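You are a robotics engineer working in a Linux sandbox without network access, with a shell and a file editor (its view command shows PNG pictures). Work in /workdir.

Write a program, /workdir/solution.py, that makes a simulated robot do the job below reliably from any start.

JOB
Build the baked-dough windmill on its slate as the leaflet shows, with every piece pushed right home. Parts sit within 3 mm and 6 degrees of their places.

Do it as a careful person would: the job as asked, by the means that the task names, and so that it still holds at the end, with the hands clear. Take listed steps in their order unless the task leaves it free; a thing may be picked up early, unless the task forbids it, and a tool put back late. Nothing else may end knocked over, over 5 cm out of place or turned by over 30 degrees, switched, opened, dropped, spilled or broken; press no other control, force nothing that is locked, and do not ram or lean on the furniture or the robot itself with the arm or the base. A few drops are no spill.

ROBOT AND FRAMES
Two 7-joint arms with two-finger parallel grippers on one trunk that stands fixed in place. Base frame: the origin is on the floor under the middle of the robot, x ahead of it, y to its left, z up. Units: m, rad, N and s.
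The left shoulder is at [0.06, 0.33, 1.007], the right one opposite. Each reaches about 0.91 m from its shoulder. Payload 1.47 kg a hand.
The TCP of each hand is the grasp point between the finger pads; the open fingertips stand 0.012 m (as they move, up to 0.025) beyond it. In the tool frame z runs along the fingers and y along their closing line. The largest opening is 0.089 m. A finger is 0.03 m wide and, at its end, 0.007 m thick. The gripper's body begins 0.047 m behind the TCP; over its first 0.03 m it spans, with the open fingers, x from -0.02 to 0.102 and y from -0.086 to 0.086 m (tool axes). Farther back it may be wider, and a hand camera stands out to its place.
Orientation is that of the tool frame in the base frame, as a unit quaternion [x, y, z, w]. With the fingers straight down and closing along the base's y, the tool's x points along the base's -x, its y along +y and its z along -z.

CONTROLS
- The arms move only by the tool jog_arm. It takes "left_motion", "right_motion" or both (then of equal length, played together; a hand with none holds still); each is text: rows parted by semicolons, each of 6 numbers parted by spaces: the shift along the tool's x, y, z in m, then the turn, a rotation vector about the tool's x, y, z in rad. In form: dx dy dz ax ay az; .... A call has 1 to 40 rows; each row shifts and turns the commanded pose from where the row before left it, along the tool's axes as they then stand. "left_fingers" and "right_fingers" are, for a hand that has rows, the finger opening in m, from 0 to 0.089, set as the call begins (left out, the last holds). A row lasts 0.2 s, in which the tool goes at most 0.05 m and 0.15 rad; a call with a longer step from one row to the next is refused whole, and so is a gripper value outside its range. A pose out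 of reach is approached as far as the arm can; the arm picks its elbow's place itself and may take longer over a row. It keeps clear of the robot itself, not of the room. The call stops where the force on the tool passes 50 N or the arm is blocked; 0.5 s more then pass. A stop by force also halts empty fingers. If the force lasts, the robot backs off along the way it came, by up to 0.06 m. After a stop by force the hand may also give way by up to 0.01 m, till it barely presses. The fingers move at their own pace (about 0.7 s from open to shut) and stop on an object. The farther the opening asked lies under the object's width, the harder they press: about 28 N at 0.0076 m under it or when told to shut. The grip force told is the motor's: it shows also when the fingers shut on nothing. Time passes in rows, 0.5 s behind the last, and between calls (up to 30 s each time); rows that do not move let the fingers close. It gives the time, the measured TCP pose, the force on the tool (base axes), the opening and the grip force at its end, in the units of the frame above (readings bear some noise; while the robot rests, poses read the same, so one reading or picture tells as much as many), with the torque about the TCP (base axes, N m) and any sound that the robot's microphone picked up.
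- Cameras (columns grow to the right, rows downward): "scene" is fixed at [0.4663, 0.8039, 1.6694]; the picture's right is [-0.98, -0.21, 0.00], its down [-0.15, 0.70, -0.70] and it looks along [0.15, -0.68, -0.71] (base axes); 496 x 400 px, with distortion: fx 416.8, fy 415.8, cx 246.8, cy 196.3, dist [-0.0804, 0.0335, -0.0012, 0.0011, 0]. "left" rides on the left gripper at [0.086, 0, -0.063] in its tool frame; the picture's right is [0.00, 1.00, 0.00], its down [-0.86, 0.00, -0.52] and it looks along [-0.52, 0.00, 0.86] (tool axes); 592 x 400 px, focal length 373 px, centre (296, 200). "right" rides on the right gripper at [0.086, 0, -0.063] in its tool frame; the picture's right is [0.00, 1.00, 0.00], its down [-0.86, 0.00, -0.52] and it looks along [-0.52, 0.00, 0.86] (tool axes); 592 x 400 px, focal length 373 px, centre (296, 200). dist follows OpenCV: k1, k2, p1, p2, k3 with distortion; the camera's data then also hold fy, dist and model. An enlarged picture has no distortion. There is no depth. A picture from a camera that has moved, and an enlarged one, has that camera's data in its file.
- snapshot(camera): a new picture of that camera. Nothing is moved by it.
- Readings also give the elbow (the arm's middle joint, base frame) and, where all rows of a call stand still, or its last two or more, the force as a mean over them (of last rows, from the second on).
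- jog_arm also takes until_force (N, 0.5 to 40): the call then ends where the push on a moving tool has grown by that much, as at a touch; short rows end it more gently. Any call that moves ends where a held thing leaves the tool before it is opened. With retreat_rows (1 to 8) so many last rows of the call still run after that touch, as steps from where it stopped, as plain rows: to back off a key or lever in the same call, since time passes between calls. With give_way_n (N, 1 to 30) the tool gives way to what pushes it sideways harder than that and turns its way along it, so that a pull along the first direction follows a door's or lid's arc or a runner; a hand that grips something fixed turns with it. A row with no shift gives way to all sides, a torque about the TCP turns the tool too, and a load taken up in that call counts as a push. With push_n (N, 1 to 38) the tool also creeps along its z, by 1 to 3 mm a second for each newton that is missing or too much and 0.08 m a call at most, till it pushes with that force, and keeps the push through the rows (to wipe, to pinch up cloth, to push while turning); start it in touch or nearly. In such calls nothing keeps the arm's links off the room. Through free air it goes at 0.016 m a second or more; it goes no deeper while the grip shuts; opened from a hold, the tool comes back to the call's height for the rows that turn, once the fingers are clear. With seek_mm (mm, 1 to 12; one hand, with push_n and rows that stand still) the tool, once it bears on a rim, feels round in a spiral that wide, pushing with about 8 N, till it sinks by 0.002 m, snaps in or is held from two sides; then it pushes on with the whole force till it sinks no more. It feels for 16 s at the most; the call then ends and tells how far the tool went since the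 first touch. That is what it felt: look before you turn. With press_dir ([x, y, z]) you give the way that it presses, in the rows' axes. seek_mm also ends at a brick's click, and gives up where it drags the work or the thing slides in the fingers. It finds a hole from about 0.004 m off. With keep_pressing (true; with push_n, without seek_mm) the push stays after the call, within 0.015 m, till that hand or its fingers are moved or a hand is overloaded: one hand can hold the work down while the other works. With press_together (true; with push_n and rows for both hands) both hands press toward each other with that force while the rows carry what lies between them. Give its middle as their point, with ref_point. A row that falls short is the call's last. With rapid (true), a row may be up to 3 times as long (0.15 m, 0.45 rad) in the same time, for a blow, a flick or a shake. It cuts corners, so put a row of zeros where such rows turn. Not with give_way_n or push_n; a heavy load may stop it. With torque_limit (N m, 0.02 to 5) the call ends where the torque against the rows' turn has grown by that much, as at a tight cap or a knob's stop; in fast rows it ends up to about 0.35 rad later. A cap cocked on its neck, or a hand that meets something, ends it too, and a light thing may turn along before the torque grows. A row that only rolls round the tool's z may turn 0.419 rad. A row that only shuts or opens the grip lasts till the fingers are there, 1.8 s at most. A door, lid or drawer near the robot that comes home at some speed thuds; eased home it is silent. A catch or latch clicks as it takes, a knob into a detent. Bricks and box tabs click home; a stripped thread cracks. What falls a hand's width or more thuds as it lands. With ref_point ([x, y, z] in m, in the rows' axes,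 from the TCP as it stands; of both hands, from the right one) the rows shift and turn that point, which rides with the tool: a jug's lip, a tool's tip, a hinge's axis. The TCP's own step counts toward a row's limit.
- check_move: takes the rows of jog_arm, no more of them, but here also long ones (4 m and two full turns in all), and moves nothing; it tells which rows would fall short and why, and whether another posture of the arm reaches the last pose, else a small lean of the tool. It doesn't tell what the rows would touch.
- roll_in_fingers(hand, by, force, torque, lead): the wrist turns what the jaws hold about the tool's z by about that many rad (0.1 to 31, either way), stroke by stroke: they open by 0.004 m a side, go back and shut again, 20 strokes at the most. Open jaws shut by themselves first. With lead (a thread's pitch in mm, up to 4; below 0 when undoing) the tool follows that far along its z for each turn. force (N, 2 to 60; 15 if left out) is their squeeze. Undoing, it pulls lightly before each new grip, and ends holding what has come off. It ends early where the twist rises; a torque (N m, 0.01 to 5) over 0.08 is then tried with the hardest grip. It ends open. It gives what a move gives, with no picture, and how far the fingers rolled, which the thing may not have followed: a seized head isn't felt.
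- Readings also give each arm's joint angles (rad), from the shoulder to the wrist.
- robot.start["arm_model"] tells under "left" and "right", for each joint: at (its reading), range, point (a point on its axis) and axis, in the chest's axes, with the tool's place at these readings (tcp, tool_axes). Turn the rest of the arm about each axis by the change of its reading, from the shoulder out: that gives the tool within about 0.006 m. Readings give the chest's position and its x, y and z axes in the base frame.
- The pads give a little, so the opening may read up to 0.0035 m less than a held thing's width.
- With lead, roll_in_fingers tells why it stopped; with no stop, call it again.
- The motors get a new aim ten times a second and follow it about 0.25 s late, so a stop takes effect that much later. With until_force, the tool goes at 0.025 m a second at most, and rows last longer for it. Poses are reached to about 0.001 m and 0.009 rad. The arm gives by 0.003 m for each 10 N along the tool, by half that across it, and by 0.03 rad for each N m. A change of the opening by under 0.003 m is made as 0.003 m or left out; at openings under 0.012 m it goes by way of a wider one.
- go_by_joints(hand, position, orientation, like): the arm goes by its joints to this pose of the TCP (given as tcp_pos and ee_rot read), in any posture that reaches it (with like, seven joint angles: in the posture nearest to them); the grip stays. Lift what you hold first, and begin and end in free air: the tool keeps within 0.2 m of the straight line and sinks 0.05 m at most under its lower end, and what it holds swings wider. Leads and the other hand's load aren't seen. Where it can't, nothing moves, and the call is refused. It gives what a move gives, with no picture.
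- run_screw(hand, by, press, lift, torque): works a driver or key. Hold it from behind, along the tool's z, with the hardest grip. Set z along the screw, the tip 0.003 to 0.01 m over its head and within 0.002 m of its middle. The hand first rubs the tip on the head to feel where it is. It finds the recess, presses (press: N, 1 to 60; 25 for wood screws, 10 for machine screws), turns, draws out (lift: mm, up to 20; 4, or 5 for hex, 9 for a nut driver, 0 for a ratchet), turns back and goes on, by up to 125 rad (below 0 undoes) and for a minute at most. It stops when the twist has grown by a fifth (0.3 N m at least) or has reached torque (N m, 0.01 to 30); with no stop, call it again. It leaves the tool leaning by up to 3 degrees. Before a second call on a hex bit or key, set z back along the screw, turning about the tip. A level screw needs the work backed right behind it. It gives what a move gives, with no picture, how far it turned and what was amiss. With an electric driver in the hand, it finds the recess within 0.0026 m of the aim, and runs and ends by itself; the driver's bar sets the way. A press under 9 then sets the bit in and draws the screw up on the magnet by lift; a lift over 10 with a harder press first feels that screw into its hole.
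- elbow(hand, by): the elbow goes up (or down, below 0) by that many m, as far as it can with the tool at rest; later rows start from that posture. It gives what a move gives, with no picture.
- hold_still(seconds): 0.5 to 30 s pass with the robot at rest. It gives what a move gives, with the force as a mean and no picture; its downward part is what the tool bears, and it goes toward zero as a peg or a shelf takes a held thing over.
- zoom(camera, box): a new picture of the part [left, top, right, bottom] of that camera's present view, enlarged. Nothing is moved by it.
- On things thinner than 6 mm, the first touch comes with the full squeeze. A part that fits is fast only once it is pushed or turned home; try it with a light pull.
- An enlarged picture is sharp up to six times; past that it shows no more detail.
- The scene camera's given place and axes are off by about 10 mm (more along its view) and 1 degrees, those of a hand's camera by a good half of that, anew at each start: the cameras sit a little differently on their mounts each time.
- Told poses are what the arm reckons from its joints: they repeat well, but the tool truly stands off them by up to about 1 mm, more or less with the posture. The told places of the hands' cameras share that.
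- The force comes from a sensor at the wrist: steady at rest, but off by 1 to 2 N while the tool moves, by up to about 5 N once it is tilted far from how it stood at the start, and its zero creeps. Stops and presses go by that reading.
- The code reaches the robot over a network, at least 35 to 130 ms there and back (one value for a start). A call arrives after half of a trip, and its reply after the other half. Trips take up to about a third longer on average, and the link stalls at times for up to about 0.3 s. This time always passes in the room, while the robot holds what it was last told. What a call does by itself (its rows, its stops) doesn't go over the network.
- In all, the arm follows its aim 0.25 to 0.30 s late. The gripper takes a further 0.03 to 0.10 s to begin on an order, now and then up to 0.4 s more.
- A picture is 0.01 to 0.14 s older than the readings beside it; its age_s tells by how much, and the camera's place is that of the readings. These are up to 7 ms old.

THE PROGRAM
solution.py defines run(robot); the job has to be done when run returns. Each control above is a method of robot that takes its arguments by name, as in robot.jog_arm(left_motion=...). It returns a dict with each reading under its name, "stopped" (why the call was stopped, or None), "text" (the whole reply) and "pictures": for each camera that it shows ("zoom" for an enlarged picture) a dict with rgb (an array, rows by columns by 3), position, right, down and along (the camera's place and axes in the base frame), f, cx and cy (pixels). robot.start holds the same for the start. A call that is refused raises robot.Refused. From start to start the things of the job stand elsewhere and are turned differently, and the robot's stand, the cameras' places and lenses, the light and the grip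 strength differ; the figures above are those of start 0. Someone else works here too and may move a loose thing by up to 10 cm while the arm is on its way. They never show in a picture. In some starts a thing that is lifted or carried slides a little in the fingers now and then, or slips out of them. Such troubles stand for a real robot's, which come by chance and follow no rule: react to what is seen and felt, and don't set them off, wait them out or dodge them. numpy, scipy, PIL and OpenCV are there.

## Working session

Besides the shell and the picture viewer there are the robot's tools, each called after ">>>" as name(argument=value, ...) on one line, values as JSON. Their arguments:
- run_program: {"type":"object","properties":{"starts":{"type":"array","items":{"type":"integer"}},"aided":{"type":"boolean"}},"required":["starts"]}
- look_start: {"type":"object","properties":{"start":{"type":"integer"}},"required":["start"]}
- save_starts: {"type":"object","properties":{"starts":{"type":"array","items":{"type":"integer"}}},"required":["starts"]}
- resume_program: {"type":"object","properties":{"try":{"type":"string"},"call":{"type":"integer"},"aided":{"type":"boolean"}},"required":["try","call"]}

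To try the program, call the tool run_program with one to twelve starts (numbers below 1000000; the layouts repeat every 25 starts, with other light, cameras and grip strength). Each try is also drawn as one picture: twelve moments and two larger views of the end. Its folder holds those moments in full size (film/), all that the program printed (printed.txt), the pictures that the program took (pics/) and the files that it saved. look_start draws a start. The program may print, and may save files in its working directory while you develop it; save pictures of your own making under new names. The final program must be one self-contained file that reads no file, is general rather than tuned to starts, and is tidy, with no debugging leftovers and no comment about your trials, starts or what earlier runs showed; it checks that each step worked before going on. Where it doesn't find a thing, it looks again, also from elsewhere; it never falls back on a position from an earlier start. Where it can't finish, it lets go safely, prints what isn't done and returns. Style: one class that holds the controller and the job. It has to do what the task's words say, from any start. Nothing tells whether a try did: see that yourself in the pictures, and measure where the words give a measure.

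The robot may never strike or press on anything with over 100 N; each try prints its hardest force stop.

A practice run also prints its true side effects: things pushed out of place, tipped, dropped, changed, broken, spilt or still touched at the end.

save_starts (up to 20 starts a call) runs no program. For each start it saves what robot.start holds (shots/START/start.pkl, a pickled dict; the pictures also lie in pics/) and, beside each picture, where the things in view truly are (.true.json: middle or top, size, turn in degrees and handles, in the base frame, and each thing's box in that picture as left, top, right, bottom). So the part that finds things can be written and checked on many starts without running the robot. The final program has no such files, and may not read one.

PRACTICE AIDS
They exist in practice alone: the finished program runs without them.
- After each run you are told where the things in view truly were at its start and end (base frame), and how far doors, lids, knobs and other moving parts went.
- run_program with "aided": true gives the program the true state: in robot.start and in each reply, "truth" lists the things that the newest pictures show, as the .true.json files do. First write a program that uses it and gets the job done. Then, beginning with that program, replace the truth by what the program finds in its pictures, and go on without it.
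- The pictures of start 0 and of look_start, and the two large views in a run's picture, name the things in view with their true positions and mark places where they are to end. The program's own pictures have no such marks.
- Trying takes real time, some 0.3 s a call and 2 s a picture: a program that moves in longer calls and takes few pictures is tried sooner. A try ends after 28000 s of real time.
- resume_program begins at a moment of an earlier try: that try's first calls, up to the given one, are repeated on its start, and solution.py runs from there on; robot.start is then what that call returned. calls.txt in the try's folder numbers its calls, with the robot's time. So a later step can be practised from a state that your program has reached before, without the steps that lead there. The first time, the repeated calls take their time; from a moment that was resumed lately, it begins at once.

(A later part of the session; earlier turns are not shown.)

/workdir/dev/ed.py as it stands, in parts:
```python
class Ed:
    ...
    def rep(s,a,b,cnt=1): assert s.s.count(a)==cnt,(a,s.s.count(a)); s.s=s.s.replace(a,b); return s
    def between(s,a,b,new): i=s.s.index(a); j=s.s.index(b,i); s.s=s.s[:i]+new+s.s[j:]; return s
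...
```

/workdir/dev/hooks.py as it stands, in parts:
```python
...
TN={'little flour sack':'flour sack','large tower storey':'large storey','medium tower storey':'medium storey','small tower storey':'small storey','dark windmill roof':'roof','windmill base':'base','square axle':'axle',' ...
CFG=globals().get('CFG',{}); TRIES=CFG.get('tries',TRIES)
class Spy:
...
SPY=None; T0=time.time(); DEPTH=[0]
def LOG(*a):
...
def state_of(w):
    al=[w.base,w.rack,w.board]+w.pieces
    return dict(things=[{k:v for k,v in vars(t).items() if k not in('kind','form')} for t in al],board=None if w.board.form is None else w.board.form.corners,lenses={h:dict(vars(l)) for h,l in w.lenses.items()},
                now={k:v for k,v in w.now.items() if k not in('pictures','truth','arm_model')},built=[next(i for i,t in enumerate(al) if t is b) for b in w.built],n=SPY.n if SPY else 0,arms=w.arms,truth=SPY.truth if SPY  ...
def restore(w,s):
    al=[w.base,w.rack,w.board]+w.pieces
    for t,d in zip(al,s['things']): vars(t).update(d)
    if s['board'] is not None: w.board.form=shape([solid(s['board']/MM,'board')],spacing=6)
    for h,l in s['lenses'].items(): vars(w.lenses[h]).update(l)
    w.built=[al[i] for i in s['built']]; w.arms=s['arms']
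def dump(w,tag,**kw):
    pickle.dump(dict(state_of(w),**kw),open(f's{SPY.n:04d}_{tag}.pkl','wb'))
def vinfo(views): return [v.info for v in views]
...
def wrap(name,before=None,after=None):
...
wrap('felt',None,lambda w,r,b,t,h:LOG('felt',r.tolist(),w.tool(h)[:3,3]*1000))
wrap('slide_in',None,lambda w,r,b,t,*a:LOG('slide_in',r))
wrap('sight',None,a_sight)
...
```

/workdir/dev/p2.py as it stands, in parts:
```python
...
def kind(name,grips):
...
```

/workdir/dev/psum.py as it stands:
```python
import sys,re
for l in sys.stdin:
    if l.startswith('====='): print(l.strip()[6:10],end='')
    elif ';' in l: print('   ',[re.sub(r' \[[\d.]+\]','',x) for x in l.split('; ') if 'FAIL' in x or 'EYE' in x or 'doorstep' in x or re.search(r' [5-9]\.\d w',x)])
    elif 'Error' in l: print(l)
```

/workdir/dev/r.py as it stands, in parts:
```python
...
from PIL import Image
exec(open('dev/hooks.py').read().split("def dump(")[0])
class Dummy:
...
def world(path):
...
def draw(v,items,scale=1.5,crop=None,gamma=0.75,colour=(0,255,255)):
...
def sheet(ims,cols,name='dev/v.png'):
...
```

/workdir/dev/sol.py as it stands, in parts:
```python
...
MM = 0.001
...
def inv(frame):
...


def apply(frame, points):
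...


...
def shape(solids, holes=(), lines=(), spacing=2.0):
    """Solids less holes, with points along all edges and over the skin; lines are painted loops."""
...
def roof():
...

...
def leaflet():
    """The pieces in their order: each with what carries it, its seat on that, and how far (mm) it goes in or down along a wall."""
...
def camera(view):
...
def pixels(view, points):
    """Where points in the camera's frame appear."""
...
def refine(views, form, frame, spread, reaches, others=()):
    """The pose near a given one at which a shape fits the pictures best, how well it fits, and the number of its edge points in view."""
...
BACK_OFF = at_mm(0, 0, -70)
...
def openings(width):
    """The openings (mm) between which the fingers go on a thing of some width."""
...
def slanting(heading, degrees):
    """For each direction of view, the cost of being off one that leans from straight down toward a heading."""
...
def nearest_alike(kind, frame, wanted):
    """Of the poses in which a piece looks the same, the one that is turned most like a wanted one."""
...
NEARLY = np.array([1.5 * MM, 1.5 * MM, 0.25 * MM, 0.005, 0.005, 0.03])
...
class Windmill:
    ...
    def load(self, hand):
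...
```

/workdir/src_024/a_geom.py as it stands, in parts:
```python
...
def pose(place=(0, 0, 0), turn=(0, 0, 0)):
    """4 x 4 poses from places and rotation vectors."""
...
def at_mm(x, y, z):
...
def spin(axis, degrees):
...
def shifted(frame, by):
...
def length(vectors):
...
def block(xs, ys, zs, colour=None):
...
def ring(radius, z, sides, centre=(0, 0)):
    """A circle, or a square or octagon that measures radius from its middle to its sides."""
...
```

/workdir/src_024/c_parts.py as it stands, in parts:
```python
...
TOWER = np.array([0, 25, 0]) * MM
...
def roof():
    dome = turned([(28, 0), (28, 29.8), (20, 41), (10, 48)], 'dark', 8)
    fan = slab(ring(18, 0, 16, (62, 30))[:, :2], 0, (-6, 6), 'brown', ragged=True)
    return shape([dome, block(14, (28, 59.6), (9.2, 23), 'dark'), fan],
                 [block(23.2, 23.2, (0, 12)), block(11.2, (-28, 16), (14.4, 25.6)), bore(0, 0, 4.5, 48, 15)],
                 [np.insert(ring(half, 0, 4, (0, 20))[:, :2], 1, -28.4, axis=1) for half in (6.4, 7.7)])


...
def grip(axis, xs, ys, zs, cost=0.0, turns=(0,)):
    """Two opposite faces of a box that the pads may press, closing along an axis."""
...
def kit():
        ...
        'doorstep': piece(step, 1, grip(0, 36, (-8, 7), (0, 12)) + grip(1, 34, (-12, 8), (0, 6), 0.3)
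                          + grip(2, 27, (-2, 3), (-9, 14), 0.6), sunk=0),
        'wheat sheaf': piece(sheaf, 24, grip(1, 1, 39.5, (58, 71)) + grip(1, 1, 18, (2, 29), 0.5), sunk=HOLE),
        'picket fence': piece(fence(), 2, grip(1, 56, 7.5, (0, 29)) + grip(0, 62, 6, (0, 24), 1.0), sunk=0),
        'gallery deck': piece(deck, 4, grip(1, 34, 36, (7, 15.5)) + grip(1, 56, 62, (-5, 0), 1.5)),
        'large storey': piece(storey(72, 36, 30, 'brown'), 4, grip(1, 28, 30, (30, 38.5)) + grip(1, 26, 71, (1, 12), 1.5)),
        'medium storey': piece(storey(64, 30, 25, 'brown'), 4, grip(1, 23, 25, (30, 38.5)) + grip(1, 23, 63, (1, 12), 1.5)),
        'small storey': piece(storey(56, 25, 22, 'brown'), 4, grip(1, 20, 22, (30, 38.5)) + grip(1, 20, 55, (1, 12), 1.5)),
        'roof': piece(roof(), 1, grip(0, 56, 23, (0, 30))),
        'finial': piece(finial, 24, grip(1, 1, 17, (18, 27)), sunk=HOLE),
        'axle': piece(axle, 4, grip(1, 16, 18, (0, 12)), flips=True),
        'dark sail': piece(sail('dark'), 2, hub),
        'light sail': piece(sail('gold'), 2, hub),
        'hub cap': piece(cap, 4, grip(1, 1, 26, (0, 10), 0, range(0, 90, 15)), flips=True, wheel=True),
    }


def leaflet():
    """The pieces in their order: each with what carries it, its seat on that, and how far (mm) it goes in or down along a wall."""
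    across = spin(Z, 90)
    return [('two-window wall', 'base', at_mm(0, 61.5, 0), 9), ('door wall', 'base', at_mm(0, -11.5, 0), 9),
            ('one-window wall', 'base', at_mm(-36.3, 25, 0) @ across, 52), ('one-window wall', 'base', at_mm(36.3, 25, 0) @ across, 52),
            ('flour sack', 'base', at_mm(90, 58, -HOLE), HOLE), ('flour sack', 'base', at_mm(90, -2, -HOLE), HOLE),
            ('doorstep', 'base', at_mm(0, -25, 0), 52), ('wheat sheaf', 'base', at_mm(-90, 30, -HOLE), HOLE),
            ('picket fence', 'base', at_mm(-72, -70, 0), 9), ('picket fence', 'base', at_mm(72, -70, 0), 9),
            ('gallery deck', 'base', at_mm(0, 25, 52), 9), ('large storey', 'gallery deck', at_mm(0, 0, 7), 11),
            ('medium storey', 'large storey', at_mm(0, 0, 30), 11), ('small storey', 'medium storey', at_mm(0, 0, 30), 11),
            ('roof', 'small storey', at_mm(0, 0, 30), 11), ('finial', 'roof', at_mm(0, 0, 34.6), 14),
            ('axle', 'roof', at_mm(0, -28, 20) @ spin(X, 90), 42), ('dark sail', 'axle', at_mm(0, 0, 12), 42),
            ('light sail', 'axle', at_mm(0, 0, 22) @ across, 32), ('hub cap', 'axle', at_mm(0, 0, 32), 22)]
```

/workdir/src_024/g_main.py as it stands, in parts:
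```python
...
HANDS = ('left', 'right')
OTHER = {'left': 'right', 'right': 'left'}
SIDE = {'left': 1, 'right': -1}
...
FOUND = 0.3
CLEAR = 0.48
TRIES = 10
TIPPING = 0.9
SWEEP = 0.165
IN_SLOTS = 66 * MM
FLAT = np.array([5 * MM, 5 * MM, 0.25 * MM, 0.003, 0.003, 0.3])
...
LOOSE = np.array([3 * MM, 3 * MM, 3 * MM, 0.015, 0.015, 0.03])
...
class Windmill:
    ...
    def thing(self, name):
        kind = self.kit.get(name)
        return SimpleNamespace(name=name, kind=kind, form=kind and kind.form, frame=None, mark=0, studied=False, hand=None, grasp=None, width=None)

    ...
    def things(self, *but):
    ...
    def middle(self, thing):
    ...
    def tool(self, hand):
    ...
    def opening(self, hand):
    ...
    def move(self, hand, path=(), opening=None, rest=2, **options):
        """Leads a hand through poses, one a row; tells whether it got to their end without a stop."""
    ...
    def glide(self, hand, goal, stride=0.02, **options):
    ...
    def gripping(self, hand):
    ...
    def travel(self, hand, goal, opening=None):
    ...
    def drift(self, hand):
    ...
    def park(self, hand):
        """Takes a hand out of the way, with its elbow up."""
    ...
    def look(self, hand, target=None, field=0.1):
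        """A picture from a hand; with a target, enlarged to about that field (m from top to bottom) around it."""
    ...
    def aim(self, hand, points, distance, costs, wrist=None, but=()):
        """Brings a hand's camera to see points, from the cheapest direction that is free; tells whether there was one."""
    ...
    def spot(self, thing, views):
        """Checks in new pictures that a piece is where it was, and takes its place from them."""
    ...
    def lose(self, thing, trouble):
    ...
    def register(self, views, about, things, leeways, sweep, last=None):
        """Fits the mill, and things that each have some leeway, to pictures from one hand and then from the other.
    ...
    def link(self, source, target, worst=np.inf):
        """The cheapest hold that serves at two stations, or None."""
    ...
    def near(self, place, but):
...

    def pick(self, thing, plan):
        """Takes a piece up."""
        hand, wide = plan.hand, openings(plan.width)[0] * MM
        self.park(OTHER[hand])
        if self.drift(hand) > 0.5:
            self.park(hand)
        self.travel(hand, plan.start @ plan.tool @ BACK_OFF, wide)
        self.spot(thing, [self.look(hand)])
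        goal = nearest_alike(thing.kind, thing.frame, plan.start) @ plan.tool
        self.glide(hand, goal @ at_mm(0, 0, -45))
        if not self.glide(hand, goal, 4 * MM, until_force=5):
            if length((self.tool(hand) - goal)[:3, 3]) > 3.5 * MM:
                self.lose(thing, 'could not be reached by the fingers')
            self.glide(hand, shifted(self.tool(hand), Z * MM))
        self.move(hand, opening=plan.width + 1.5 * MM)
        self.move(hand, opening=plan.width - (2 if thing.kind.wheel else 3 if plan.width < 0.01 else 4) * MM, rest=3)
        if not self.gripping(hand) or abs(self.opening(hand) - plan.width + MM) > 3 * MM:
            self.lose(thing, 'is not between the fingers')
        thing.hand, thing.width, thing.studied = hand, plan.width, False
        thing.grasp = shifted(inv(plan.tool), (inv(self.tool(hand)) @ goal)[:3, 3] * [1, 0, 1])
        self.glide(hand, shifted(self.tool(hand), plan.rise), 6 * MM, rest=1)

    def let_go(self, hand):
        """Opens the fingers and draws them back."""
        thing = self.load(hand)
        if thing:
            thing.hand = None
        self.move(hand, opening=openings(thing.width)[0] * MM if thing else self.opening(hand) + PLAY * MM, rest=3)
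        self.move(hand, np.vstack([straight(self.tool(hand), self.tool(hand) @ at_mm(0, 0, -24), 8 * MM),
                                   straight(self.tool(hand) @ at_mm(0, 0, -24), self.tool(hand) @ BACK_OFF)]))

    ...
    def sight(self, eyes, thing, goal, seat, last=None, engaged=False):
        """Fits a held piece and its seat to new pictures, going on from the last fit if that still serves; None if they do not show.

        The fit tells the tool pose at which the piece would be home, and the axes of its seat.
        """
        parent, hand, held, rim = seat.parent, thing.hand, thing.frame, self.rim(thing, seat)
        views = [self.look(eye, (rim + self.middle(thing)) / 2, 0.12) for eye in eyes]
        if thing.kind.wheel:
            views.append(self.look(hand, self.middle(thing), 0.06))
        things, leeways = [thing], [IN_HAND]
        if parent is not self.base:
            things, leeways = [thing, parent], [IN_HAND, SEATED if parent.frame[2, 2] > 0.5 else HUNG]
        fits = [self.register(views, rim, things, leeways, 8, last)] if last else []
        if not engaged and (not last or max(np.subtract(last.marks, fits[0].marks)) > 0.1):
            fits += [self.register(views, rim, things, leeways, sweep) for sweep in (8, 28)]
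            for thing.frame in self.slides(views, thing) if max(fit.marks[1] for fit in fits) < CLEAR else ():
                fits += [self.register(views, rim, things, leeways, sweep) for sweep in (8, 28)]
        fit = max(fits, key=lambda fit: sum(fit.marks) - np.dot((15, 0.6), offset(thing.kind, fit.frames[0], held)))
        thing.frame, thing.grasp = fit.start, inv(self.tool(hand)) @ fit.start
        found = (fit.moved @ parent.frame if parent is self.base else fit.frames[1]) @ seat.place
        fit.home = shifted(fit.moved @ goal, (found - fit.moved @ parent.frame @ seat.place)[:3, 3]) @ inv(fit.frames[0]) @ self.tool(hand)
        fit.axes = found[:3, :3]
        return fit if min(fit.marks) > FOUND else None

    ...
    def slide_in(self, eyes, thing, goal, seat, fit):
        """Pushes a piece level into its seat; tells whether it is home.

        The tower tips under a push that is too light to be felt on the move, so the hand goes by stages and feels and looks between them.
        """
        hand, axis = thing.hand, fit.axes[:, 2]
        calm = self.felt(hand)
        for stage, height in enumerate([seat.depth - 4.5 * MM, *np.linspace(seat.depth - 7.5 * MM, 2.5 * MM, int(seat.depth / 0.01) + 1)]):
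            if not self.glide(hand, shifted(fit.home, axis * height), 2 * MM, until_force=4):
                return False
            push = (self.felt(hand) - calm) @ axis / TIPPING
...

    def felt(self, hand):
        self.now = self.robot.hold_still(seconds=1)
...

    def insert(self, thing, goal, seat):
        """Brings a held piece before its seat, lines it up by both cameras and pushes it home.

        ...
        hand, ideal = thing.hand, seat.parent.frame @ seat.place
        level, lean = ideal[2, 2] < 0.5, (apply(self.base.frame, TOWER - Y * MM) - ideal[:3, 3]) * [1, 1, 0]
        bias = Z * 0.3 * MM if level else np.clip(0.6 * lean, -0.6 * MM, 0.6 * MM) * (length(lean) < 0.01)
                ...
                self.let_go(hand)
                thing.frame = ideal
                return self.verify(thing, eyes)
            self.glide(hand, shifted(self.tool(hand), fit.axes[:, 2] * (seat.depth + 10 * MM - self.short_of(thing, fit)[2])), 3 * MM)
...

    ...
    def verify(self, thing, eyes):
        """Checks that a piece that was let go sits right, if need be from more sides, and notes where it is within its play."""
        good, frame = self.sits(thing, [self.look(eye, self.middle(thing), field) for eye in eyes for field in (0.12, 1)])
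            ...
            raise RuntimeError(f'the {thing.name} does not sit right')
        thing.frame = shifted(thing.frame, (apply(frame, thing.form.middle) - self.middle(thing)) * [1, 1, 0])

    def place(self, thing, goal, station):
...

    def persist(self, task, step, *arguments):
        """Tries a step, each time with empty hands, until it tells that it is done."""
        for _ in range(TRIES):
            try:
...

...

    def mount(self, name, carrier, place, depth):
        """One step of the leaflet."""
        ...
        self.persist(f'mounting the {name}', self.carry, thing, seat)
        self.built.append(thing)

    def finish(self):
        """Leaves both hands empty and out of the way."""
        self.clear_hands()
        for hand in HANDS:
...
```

```bash
cd /workdir; cat > dev/t7.py <<'E'
from r import *
ims=[]
for p in sys.argv[1:]:
    w,V,s=world(p); roof=next(t for t in w.pieces if t.name=='roof')
    for v in V:
        F,m,_=refine([v],roof.form,roof.frame,NEARLY,(7,5,3,2),[])
        c=apply(inv(camera(v))@F,np.array([0,55,25])*MM); uv=pixels(v,c)
        if not(40<uv[0]<v.rgb.shape[1]-40 and 40<uv[1]<v.rgb.shape[0]-40): continue
        k=5/(v.focal/c[2]*MM)
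        for items in ([],[(roof.form,F,[])]):
            ims.append(cv2.getRectSubPix(draw(v,items,k,gamma=.6),(320,320),tuple(map(float,uv*k))))
print(len(ims)); sheet(ims[:12],4)
E
python - <<'E' > /tmp/l
import glob,pickle
for r in ('138','135','131','136'):
    L=[f for f in sorted(glob.glob(f'runs/024_start{r}/s*_reg.pkl'))]
    L=[f for f in L if len(pickle.load(open(f,'rb'))['built'])==16]
    print(L[0])
E
python dev/t7.py $(cat /tmp/l)
```

```text
16
```

View /workdir/dev/v.png

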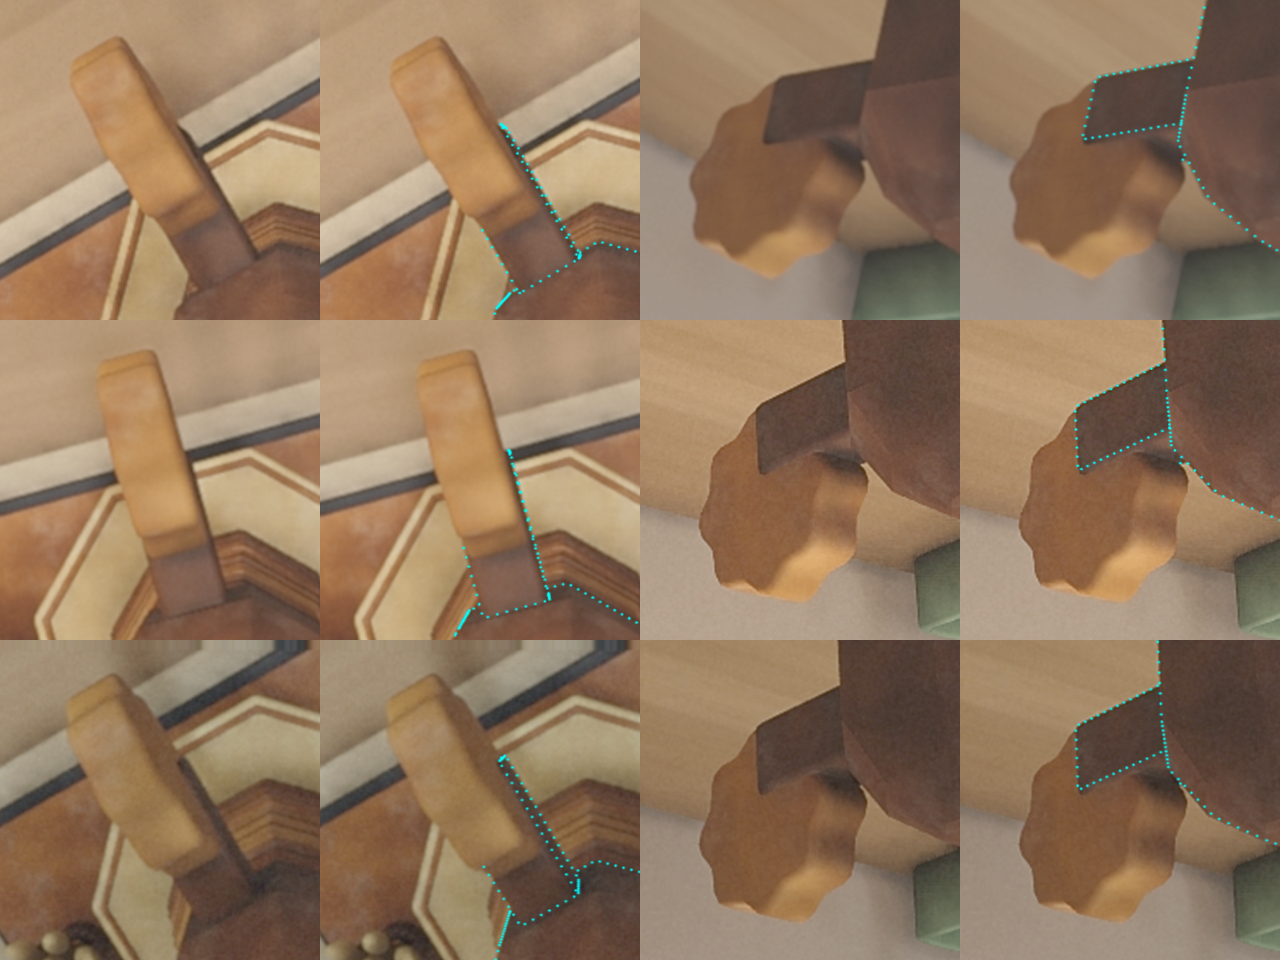

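```bash
cd /workdir
python - <<'E'
import sys; sys.path.insert(0,'dev')
from ed import Ed
with Ed('src/c_parts.py') as e:
    e.rep("block(11.2, (-28, 16), (14.4, 25.6))","block(11.2, (-28, 16), (15.5, 26.7))")
    e.rep("[np.insert(ring(half, 0, 4, (0, 20))[:, :2], 1, -28.4, axis=1) for half in (6.4, 7.7)]","[np.insert(ring(half, 0, 4, (0, 21.1))[:, :2], 1, -28.8, axis=1) for half in (6.5, 8.1)]")
    e.rep("at_mm(0, -28, 20) @ spin(X, 90)","at_mm(0, -28, 21.1) @ spin(X, 90)")
    e.rep("grip(0, 56, 23, (0, 30))),","grip(0, 56, 23, (0, 30)) + grip(0, 12, (50, 74), (24, 42), 8)),")
with Ed('src/g_main.py') as e:
    e.rep("from","from") if 0 else None
    e.rep("mark=0, studied=False, hand=None, grasp=None, width=None)","mark=0, studied=False, hand=None, grasp=None, width=None, seat=None)")
    e.between("    def pick(self, thing, plan):","    def let_go(self, hand):",'''    def close_on(self, thing, plan):
        """Takes hold of a piece where it is; gives the tool pose that was aimed at."""
        hand, wide = plan.hand, openings(plan.width)[0] * MM
        self.park(OTHER[hand])
        if self.drift(hand) > 0.5:
            self.park(hand)
        self.travel(hand, plan.start @ plan.tool @ BACK_OFF, wide)
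        self.spot(thing, [self.look(hand)])
        goal = nearest_alike(thing.kind, thing.frame, plan.start) @ plan.tool
        self.glide(hand, goal @ at_mm(0, 0, -45))
        if not self.glide(hand, goal, 4 * MM, until_force=5):
            if length((self.tool(hand) - goal)[:3, 3]) > 3.5 * MM:
                self.lose(thing, 'could not be reached by the fingers')
            self.glide(hand, shifted(self.tool(hand), Z * MM))
        self.move(hand, opening=plan.width + 1.5 * MM)
        self.move(hand, opening=plan.width - (2 if thing.kind.wheel else 3 if plan.width < 0.015 else 4) * MM, rest=3)
        if not self.gripping(hand) or abs(self.opening(hand) - plan.width + MM) > 3 * MM:
            self.lose(thing, 'is not between the fingers')
        return goal

    def pick(self, thing, plan):
        """Takes a piece up."""
        hand, goal = plan.hand, self.close_on(thing, plan)
        thing.hand, thing.width, thing.studied = hand, plan.width, False
        thing.grasp = shifted(inv(plan.tool), (inv(self.tool(hand)) @ goal)[:3, 3] * [1, 0, 1])
        self.glide(hand, shifted(self.tool(hand), plan.rise), 6 * MM, rest=1)

''')
    e.rep("The fit tells the tool pose at which the piece would be home, and the axes of its seat.","The fit tells the tool pose at which the piece would be home, the axes of its seat, and how far that itself stands out.")
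    e.rep("if not engaged and (not last or max(np.subtract(last.marks, fits[0].marks)) > 0.1):","if not last or max(np.subtract(last.marks, fits[0].marks)) > 0.1:")
    e.rep("if max(fit.marks[1] for fit in fits) < CLEAR else ():","if not engaged and max(fit.marks[1] for fit in fits) < CLEAR else ():")
    e.rep('''        fit.home = shifted(fit.moved @ goal, (found - fit.moved @ parent.frame @ seat.place)[:3, 3]) @ inv(fit.frames[0]) @ self.tool(hand)
        fit.axes = found[:3, :3]
''','''        play = (found - fit.moved @ parent.frame @ seat.place)[:3, 3]
        fit.home = shifted(fit.moved @ goal, play) @ inv(fit.frames[0]) @ self.tool(hand)
        fit.axes, fit.slack = found[:3, :3], max(0, play @ found[:3, 2])
''')
    e.between("        hand, axis = thing.hand, fit.axes[:, 2]\n        calm","    def felt(self, hand):",'''        hand, axis, seen, allowed = thing.hand, fit.axes[:, 2], fit, 0
        calm = self.felt(hand)
        heights = [seat.depth - 4.5 * MM, *np.linspace(seat.depth - 7.5 * MM, 3 * MM, int(seat.depth / 0.01) + 1)]
        for stage, height in enumerate(heights):
            if not self.glide(hand, shifted(fit.home, axis * (height - allowed)), 2 * MM, until_force=4):
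                return False
            push = (self.felt(hand) - calm) @ axis / TIPPING
            doubt = stage < 2 or push > 0.5
            if doubt or height == heights[-1]:
                latest = self.sight(eyes, thing, goal, seat, seen, engaged=True)
                seen = latest or seen
                yielded = (fit.home - seen.home)[:3, 3] @ axis
                if doubt and (not latest or push + (yielded - allowed) / (3.5 * MM) > 1):
                    return False
                allowed = yielded if stage else 0
        self.glide(hand, shifted(fit.home, -axis * (np.clip(allowed + seen.slack, -MM, 4 * MM) + 0.5 * MM)), MM, until_force=4)
        return True

''')
    e.rep("                thing.frame = ideal\n","                thing.frame, thing.seat = ideal, seat\n")
    e.rep('''        """Checks that a piece that was let go sits right, if need be from more sides, and notes where it is within its play."""''','''        """Checks that a piece that was let go sits right, if need be from more sides."""''')
    e.rep('''        thing.frame = shifted(thing.frame, (apply(frame, thing.form.middle) - self.middle(thing)) * [1, 1, 0])
''','''        self.note(thing, frame)

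    def note(self, thing, frame):
        """Takes a piece to be home in its seat, and as far aside within its play as a fitted pose tells."""
        ideal = thing.seat.parent.frame @ thing.seat.place
        thing.frame = ideal @ pose((apply(inv(ideal) @ frame, thing.form.middle) - thing.form.middle) * [1, 1, 0])

    def due(self, thing):
        """Where a built piece would be if no joint had play."""
        return self.due(thing.seat.parent) @ thing.seat.place if thing.seat else thing.frame

    def gauge(self):
        """Fits the tower piece by piece to a picture from each side; gives how far the roof and what it carries are off on average."""
        tower, target = [t for t in self.built if t.frame[2, 3] > self.base.frame[2, 3] + 0.03], apply(self.base.frame, TOWER + 0.09 * Z)
        self.park(HANDS[1])
        views = [self.look(hand, target, 0.3) for hand in HANDS if self.aim(hand, [target], 0.36, slanting(-50 * SIDE[hand], 60), but=self.things())]
        fit = len(views) == 2 and self.register(views, target, tower, [LOOSE] * len(tower), 8)
        if not fit or min(fit.marks[:6]) < FOUND:
            raise RuntimeError('the tower does not show well')
        offsets = []
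        for thing, frame, mark in zip(tower, inv(fit.moved) @ np.array(fit.frames), fit.marks[1:]):
            self.note(thing, frame if mark > FOUND else thing.seat.parent.frame @ thing.seat.place)
            offsets.append(apply(frame if mark > FOUND else thing.frame, thing.form.middle) - apply(self.due(thing), thing.form.middle))
        return np.mean(offsets[4:], axis=0) * [1, 1, 0]
''')
    e.rep('''    def persist(self, task, step, *arguments):
        """Tries a step, each time with empty hands, until it tells that it is done."""
        for _ in range(TRIES):''','''    def persist(self, task, step, *arguments, tries=TRIES):
        """Tries a step, each time with empty hands, until it tells that it is done."""
        for _ in range(tries):''')
    e.rep('''    def mount(self, name, carrier, place, depth):''','''    def plumb(self, roof):
        """Draws the tower upright by its roof where the play of its joints has added up; tells whether no more can be done about that."""
        lean = self.gauge()
        station = length(lean) > UPRIGHT and self.station(roof, roof.frame, Z * MM, self.near(self.middle(roof), roof))
        plan = station and self.link(station, station)
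        if plan:
            self.close_on(roof, plan)
            self.glide(plan.hand, shifted(self.tool(plan.hand), -lean), 0.5 * MM)
            self.let_go(plan.hand)
        return not plan

    def mount(self, name, carrier, place, depth):''')
    e.rep('''        self.built.append(thing)
''','''        self.built.append(thing)
        for roof in [t for t in self.built if t.name == 'roof']:
            with suppress(RuntimeError):
                self.persist('setting the tower upright', self.plumb, roof, tries=4)
''')
    e.rep("TIPPING = 0.9\n","TIPPING = 0.9\nUPRIGHT = 1.5 * MM\n")
E
head -20 src/a_geom.py; cat dev/ed.py; sed -n '/^def adjust/,/^def /p' src/d_sight.py
```

```text
"""Builds the baked-dough windmill on its slate, in the order of the leaflet."""
from functools import lru_cache
from itertools import compress, islice, product
from types import SimpleNamespace

import cv2
import numpy as np
from scipy.spatial import ConvexHull, KDTree
from scipy.spatial.transform import Rotation

MM = 0.001
DEG = np.pi / 180
X, Y, Z = np.eye(3)
RANDOM = np.random.default_rng(0)
cv2.setNumThreads(1)


# ---------------------------------------------------------------- poses

def pose(place=(0, 0, 0), turn=(0, 0, 0)):
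class Ed:
    def __init__(s,p): s.p=p; s.s=open(p).read()
    def rep(s,a,b,cnt=1): assert s.s.count(a)==cnt,(a,s.s.count(a)); s.s=s.s.replace(a,b); return s
    def between(s,a,b,new): i=s.s.index(a); j=s.s.index(b,i); s.s=s.s[:i]+new+s.s[j:]; return s
    def __enter__(s): return s
    def __exit__(s,t,*a):
        if t is None: open(s.p,'w').write(s.s)
def adjust(sightings, placing, spread, reaches, numbers, expected=0):
    """Fits numbers, within about spread of what is expected, so that placing(numbers) lays each sighting on its picture's edges.

    There is one round for each reach (pixels); with a wide one, each sighting is first slid as a whole.
    """
    for sweep in reaches:
        reach = sweep if sweep < 16 else 6
        frames = placing(numbers)
        trials = [placing(numbers + 1e-6 * one) for one in np.eye(len(spread))]
        rates, errors, weights = [np.zeros((0, len(spread)))], [[]], [[]]
        for i, seen in enumerate(sightings):
            if len(seen.points):
                spots, normals = projected(seen.view, apply(frames[i], seen.points), seen.along @ frames[i][:3, :3].T)
                slide = best_slide(seen.view, spots, normals, sweep) if sweep > reach else np.zeros(2)
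                offsets, clarity = nearest_edges(seen.view, spots + slide, normals, reach)
                moved = pixels(seen.view, apply(np.array([t[i] for t in trials]), seen.points))
                rates.append(((moved - spots) * normals).sum(axis=2).T / 1e-6)
                errors.append(offsets + normals @ slide)
                weights.append(clarity * min(1, 60 / len(spots)) / 0.6 ** 2)
        rates, errors, weights = np.vstack(rates), np.concatenate(errors), np.concatenate(weights)
        step = np.zeros(len(spread))
        for scale in (sweep, *[0.35 * reach] * 4) if sweep > reach else [0.35 * reach] * 4:
            trust = weights / (1 + ((errors - rates @ step) / scale) ** 2)
            firmness = (rates.T * trust) @ rates + np.diag(1 / spread ** 2)
            step = np.linalg.solve(firmness, (rates.T * trust) @ errors - (numbers - expected) / spread ** 2)
        numbers = numbers + step
    return numbers


def agreement(sightings, frames):
```

```bash
cd /workdir; python - <<'E'
import sys; sys.path.insert(0,'dev')
from ed import Ed
with Ed('src/a_geom.py') as e: e.rep("from functools","from contextlib import suppress\nfrom functools")
with Ed('src/g_main.py') as e: e.rep("TOWER - Y * MM)","TOWER - 0.5 * MM * Y)")
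with Ed('dev/hooks.py') as e:
    e.rep("wrap('slide_in',",'''def true_off(w):
    b=[y for y in SPY.truth if y['name']=='windmill base']; o=''
    for t in w.built[11:]:
        c=[x for x in SPY.truth if TN.get(x['name'],x['name'])==t.name]
        mine=(w.middle(t)-apply(w.due(t),t.form.middle))*1000
        o+=f" {t.name[:3]} {mine[0]:.1f},{mine[1]:.1f}"
        if b and c: d=(np.array(c[0]['centre'])-b[0]['centre']-apply(w.due(t),t.form.middle)+w.middle(w.base))*1000; o+=f"/{d[0]:.0f},{d[1]:.0f}"
    return o
wrap('gauge',None,lambda w,r,b,t:LOG('GAUGE',r[:2]*1000,true_off(w),t))
wrap('plumb',None,lambda w,r,b,t,*a:LOG('PLUMB',r,t))
wrap('close_on',None,lambda w,r,b,t,th,p:p.rise[2]==MM and LOG('PLUMB hold',p.hand,round(p.width*1000),round(p.cost,1),(p.start@p.tool)[:3,2].round(2).tolist(),'o',w.opening(p.hand),'F',w.now[p.hand+'_finger_force'],w.now[p.hand+'_force']))
wrap('slide_in',''')
    e.rep("TRIES=CFG.get('tries',TRIES)","UPRIGHT=CFG.get('upright',UPRIGHT)")
    e.rep("    w.built=[al[i] for i in s['built']]; w.arms=s['arms']\n","""    w.built=[al[i] for i in s['built']]; w.arms=s['arms']
    for t,(name,carrier,place,depth) in zip(w.built[1:],leaflet()): t.seat=SimpleNamespace(parent=next(b for b in w.built if b.name==carrier),place=place,depth=depth*MM)
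""")
    e.rep("if k not in('kind','form')}","if k not in('kind','form','seat')}")
E
./build.sh; cat > dev/t8.py <<'E'
from r import *
np.set_printoptions(precision=1,suppress=True,linewidth=200)
H=open('dev/hooks.py').read(); SPY=SimpleNamespace(truth=[]); exec(H[H.index('def true_off'):H.index("wrap('gauge'")])
for run in sys.argv[1:]:
    for f in sorted(glob.glob(run+'/s*_reg.pkl')):
        s=pickle.load(open(f,'rb'))
        if len(s['built']) in(16,17,20) and len(s['views'])==4:
            w,V,s=world(f); SPY.truth=s['truth']; th=w.all[s['i'][0]]; n=len(w.built)-1; name,carrier,place,depth=leaflet()[n]
            th.seat=SimpleNamespace(parent=next(b for b in w.built if b.name==carrier),place=place); w.built.append(th)
            it=iter([V[1],V[3]]); w.park=lambda h:0; w.aim=lambda *a,**k:True; w.look=lambda *a:next(it); t=time.process_time()
            try: r=w.gauge(); print(f[14:23],r[:2]*1000,true_off(w),round(time.process_time()-t,1))
            except RuntimeError as e: print(f[14:23],e)
E
python dev/t8.py runs/024_start{125,126,128,130,136}
```

```text
125/s0525 [0.2 1.8]  gal 0.4,0.8/1,1 lar -0.2,1.4/0,2 med -1.7,5.0/0,2 sma 0.4,2.2/0,3 roo 0.3,2.0/1,3 fin 0.2,1.6 1.2
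125/s0582 [3.5 1.6]  gal 1.9,0.7/2,1 lar 2.0,0.5/2,1 med 2.4,1.6/3,2 sma 3.3,1.3/3,2 roo 3.7,1.6/4,3 fin 3.1,1.4 axl 3.7,1.9 1.3
125/s0720 [4. 1.]  gal 1.8,0.9/2,1 lar 2.8,3.9/2,1 med 3.1,1.2/3,2 sma 3.7,1.6/3,2 roo 4.3,1.4/4,2 fin 4.1,1.4 axl 4.3,1.3 dar 4.3,0.6 lig 4.3,0.7 hub 4.3,0.7 1.8
126/s0437 [-0.8 -0.1]  gal 0.1,0.7/0,1 lar -0.2,0.6/0,0 med -0.9,-0.1/-1,0 sma -1.2,-0.6/-1,0 roo -0.8,-0.3/-1,-1 fin -0.8,0.1/-1,0 1.1
126/s0478 [0.8 0.2]  gal 1.1,0.8/1,1 lar 0.6,0.7/1,1 med 1.2,0.6/1,0 sma 1.5,0.4/2,0 roo 1.8,-0.2/3,-1 fin 1.3,0.4/2,0 axl 1.8,0.3 1.2
126/s0683 [ 2.1 -0.4]  gal 1.2,0.8/1,1 lar 0.7,0.5/1,1 med 1.9,-0.1/2,0 sma 1.6,0.0/2,0 roo 2.4,-0.8/3,-1 fin 2.1,-0.1 axl 2.4,-0.6 dar 2.4,-0.6 lig 2.4,0.5 hub 2.4,-0.7 1.9
128/s0446 [-2.   0.7]  gal -0.4,0.2/0,1 lar 0.7,1.7/0,1 med -3.1,-2.4/-1,2 sma -1.8,0.1/-1,2 roo -1.8,0.8/-2,2 fin -2.2,0.6 1.1
128/s0489 [0.6 1.1]  gal -0.0,0.4/0,1 lar 0.1,1.1/0,1 med 0.7,0.9/1,1 sma 1.3,1.2/1,1 roo 2.0,1.0/2,1 fin 1.4,1.2 axl 2.0,1.2 1.3
128/s0536 [ 0.9 -1. ]  gal -0.1,-0.0/0,1 lar 0.6,-0.6/0,1 med 1.3,-0.5/1,1 sma 1.1,-0.7/1,1 roo 1.6,-1.1/1,1 fin 1.1,-1.3 axl 1.6,-0.5 1.1
128/s0659 [ 1.3 -0.2]  gal 0.1,-0.2/0,1 lar 0.0,0.3/0,1 med 1.2,0.9/1,1 sma 1.1,0.3/1,1 roo 1.6,0.1/2,1 fin 1.2,-0.1 axl 1.6,-0.8 dar 1.6,-0.2 lig 1.6,-0.3 hub 1.6,-0.3 1.9
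130/s0491 [ 0.7 -0.1]  gal 0.0,0.6/0,1 lar 0.4,0.5/1,1 med -1.3,-1.5/1,1 sma -0.2,-0.2/1,1 roo 0.6,0.2/1,-0 fin 0.7,-0.5 1.1
130/s0534 [ 1.5 -1. ]  gal 0.8,-0.0/1,1 lar 1.1,0.9/1,1 med 1.3,-0.4/2,1 sma 1.7,-0.7/2,-0 roo 2.1,-0.5/3,-0 fin 2.2,-1.3 axl 2.1,-1.2 1.2
130/s0694 [1.6 1.1]  gal 0.8,-0.2/1,1 lar 0.8,1.3/1,1 med 1.5,1.8/2,1 sma 1.7,1.0/3,-0 roo 2.0,1.1/3,-0 fin 2.0,1.8 axl 2.0,1.8 dar 2.0,0.7 lig 2.0,0.7 hub 2.0,0.3 1.7
136/s0419 [-0.4  1.5]  gal 0.7,0.6/1,1 lar 0.2,1.3/0,1 med -1.2,-0.8/0,1 sma -1.4,-0.0/0,2 roo -0.2,1.7/-1,2 fin -0.5,1.3 1.1
136/s0460 [1.9 2.1]  gal 1.2,0.8/1,1 lar 1.6,1.2/1,1 med 2.2,2.0/2,1 sma 2.6,2.3/3,2 roo 3.0,2.2/3,2 fin 2.7,1.9 axl 3.0,2.4 1.2
136/s0510 [3.1 1.4]  gal 1.2,0.9/1,1 lar 2.0,1.0/1,1 med 2.5,1.0/2,1 sma 2.8,1.6/3,2 roo 3.2,1.3/3,2 fin 3.6,1.3 axl 3.2,1.5 1.1
136/s0638 [3.4 2.1]  gal 1.5,0.2/1,1 lar 1.5,1.4/1,1 med 2.3,1.1/2,1 sma 3.2,1.7/3,2 roo 3.6,1.6/3,2 fin 3.2,3.9 axl 3.6,2.6 dar 3.6,1.6 lig 3.6,1.6 hub 3.6,1.6 1.7
```

```bash
cd /workdir; cat build.sh; grep -n "def plumb" -A12 src/g_main.py; python dev/p1.py 100 113 2>&1 | python dev/psum.py | tail -5
```

```text
#!/bin/sh
# build.sh: dev/sol.py only; build.sh go: plain solution.py; build.sh dev "{cfg}" [state.pkl ...]: solution.py with hooks
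cd /workdir && cat src/[a-h]_*.py > dev/sol.py
[ "$1" = go ] && cp dev/sol.py solution.py
if [ "$1" = dev ]; then
  cp dev/sol.py solution.py; echo "CFG=${2:-dict()}" >> solution.py
  shift; shift
  python -c "import base64,zlib,sys; print('CFG[\"states\"]=%r'%[base64.b64encode(zlib.compress(open(f,'rb').read())).decode() for f in sys.argv[1:]])" "$@" >> solution.py
  cat dev/hooks.py >> solution.py
fi
python -m py_compile solution.py dev/sol.py
938:    def plumb(self, roof):
939-        """Draws the tower upright by its roof where the play of its joints has added up; tells whether no more can be done about that."""
940-        lean = self.gauge()
941-        station = length(lean) > UPRIGHT and self.station(roof, roof.frame, Z * MM, self.near(self.middle(roof), roof))
942-        plan = station and self.link(station, station)
943-        if plan:
944-            self.close_on(roof, plan)
945-            self.glide(plan.hand, shifted(self.tool(plan.hand), -lean), 0.5 * MM)
946-            self.let_go(plan.hand)
947-        return not plan
948-
949-    def mount(self, name, carrier, place, depth):
950-        """One step of the leaflet."""
100     ['doorstep: l-REST 2.5 w36 | r 2.7 w36 ']
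113     ['doorstep: l 3.6 w36 ']
```

```bash
cd /workdir; ./build.sh dev "dict(upright=0.0009,cut=0)"; rm -rf src_025; cp -r src src_025
```

```text
(no output)
```

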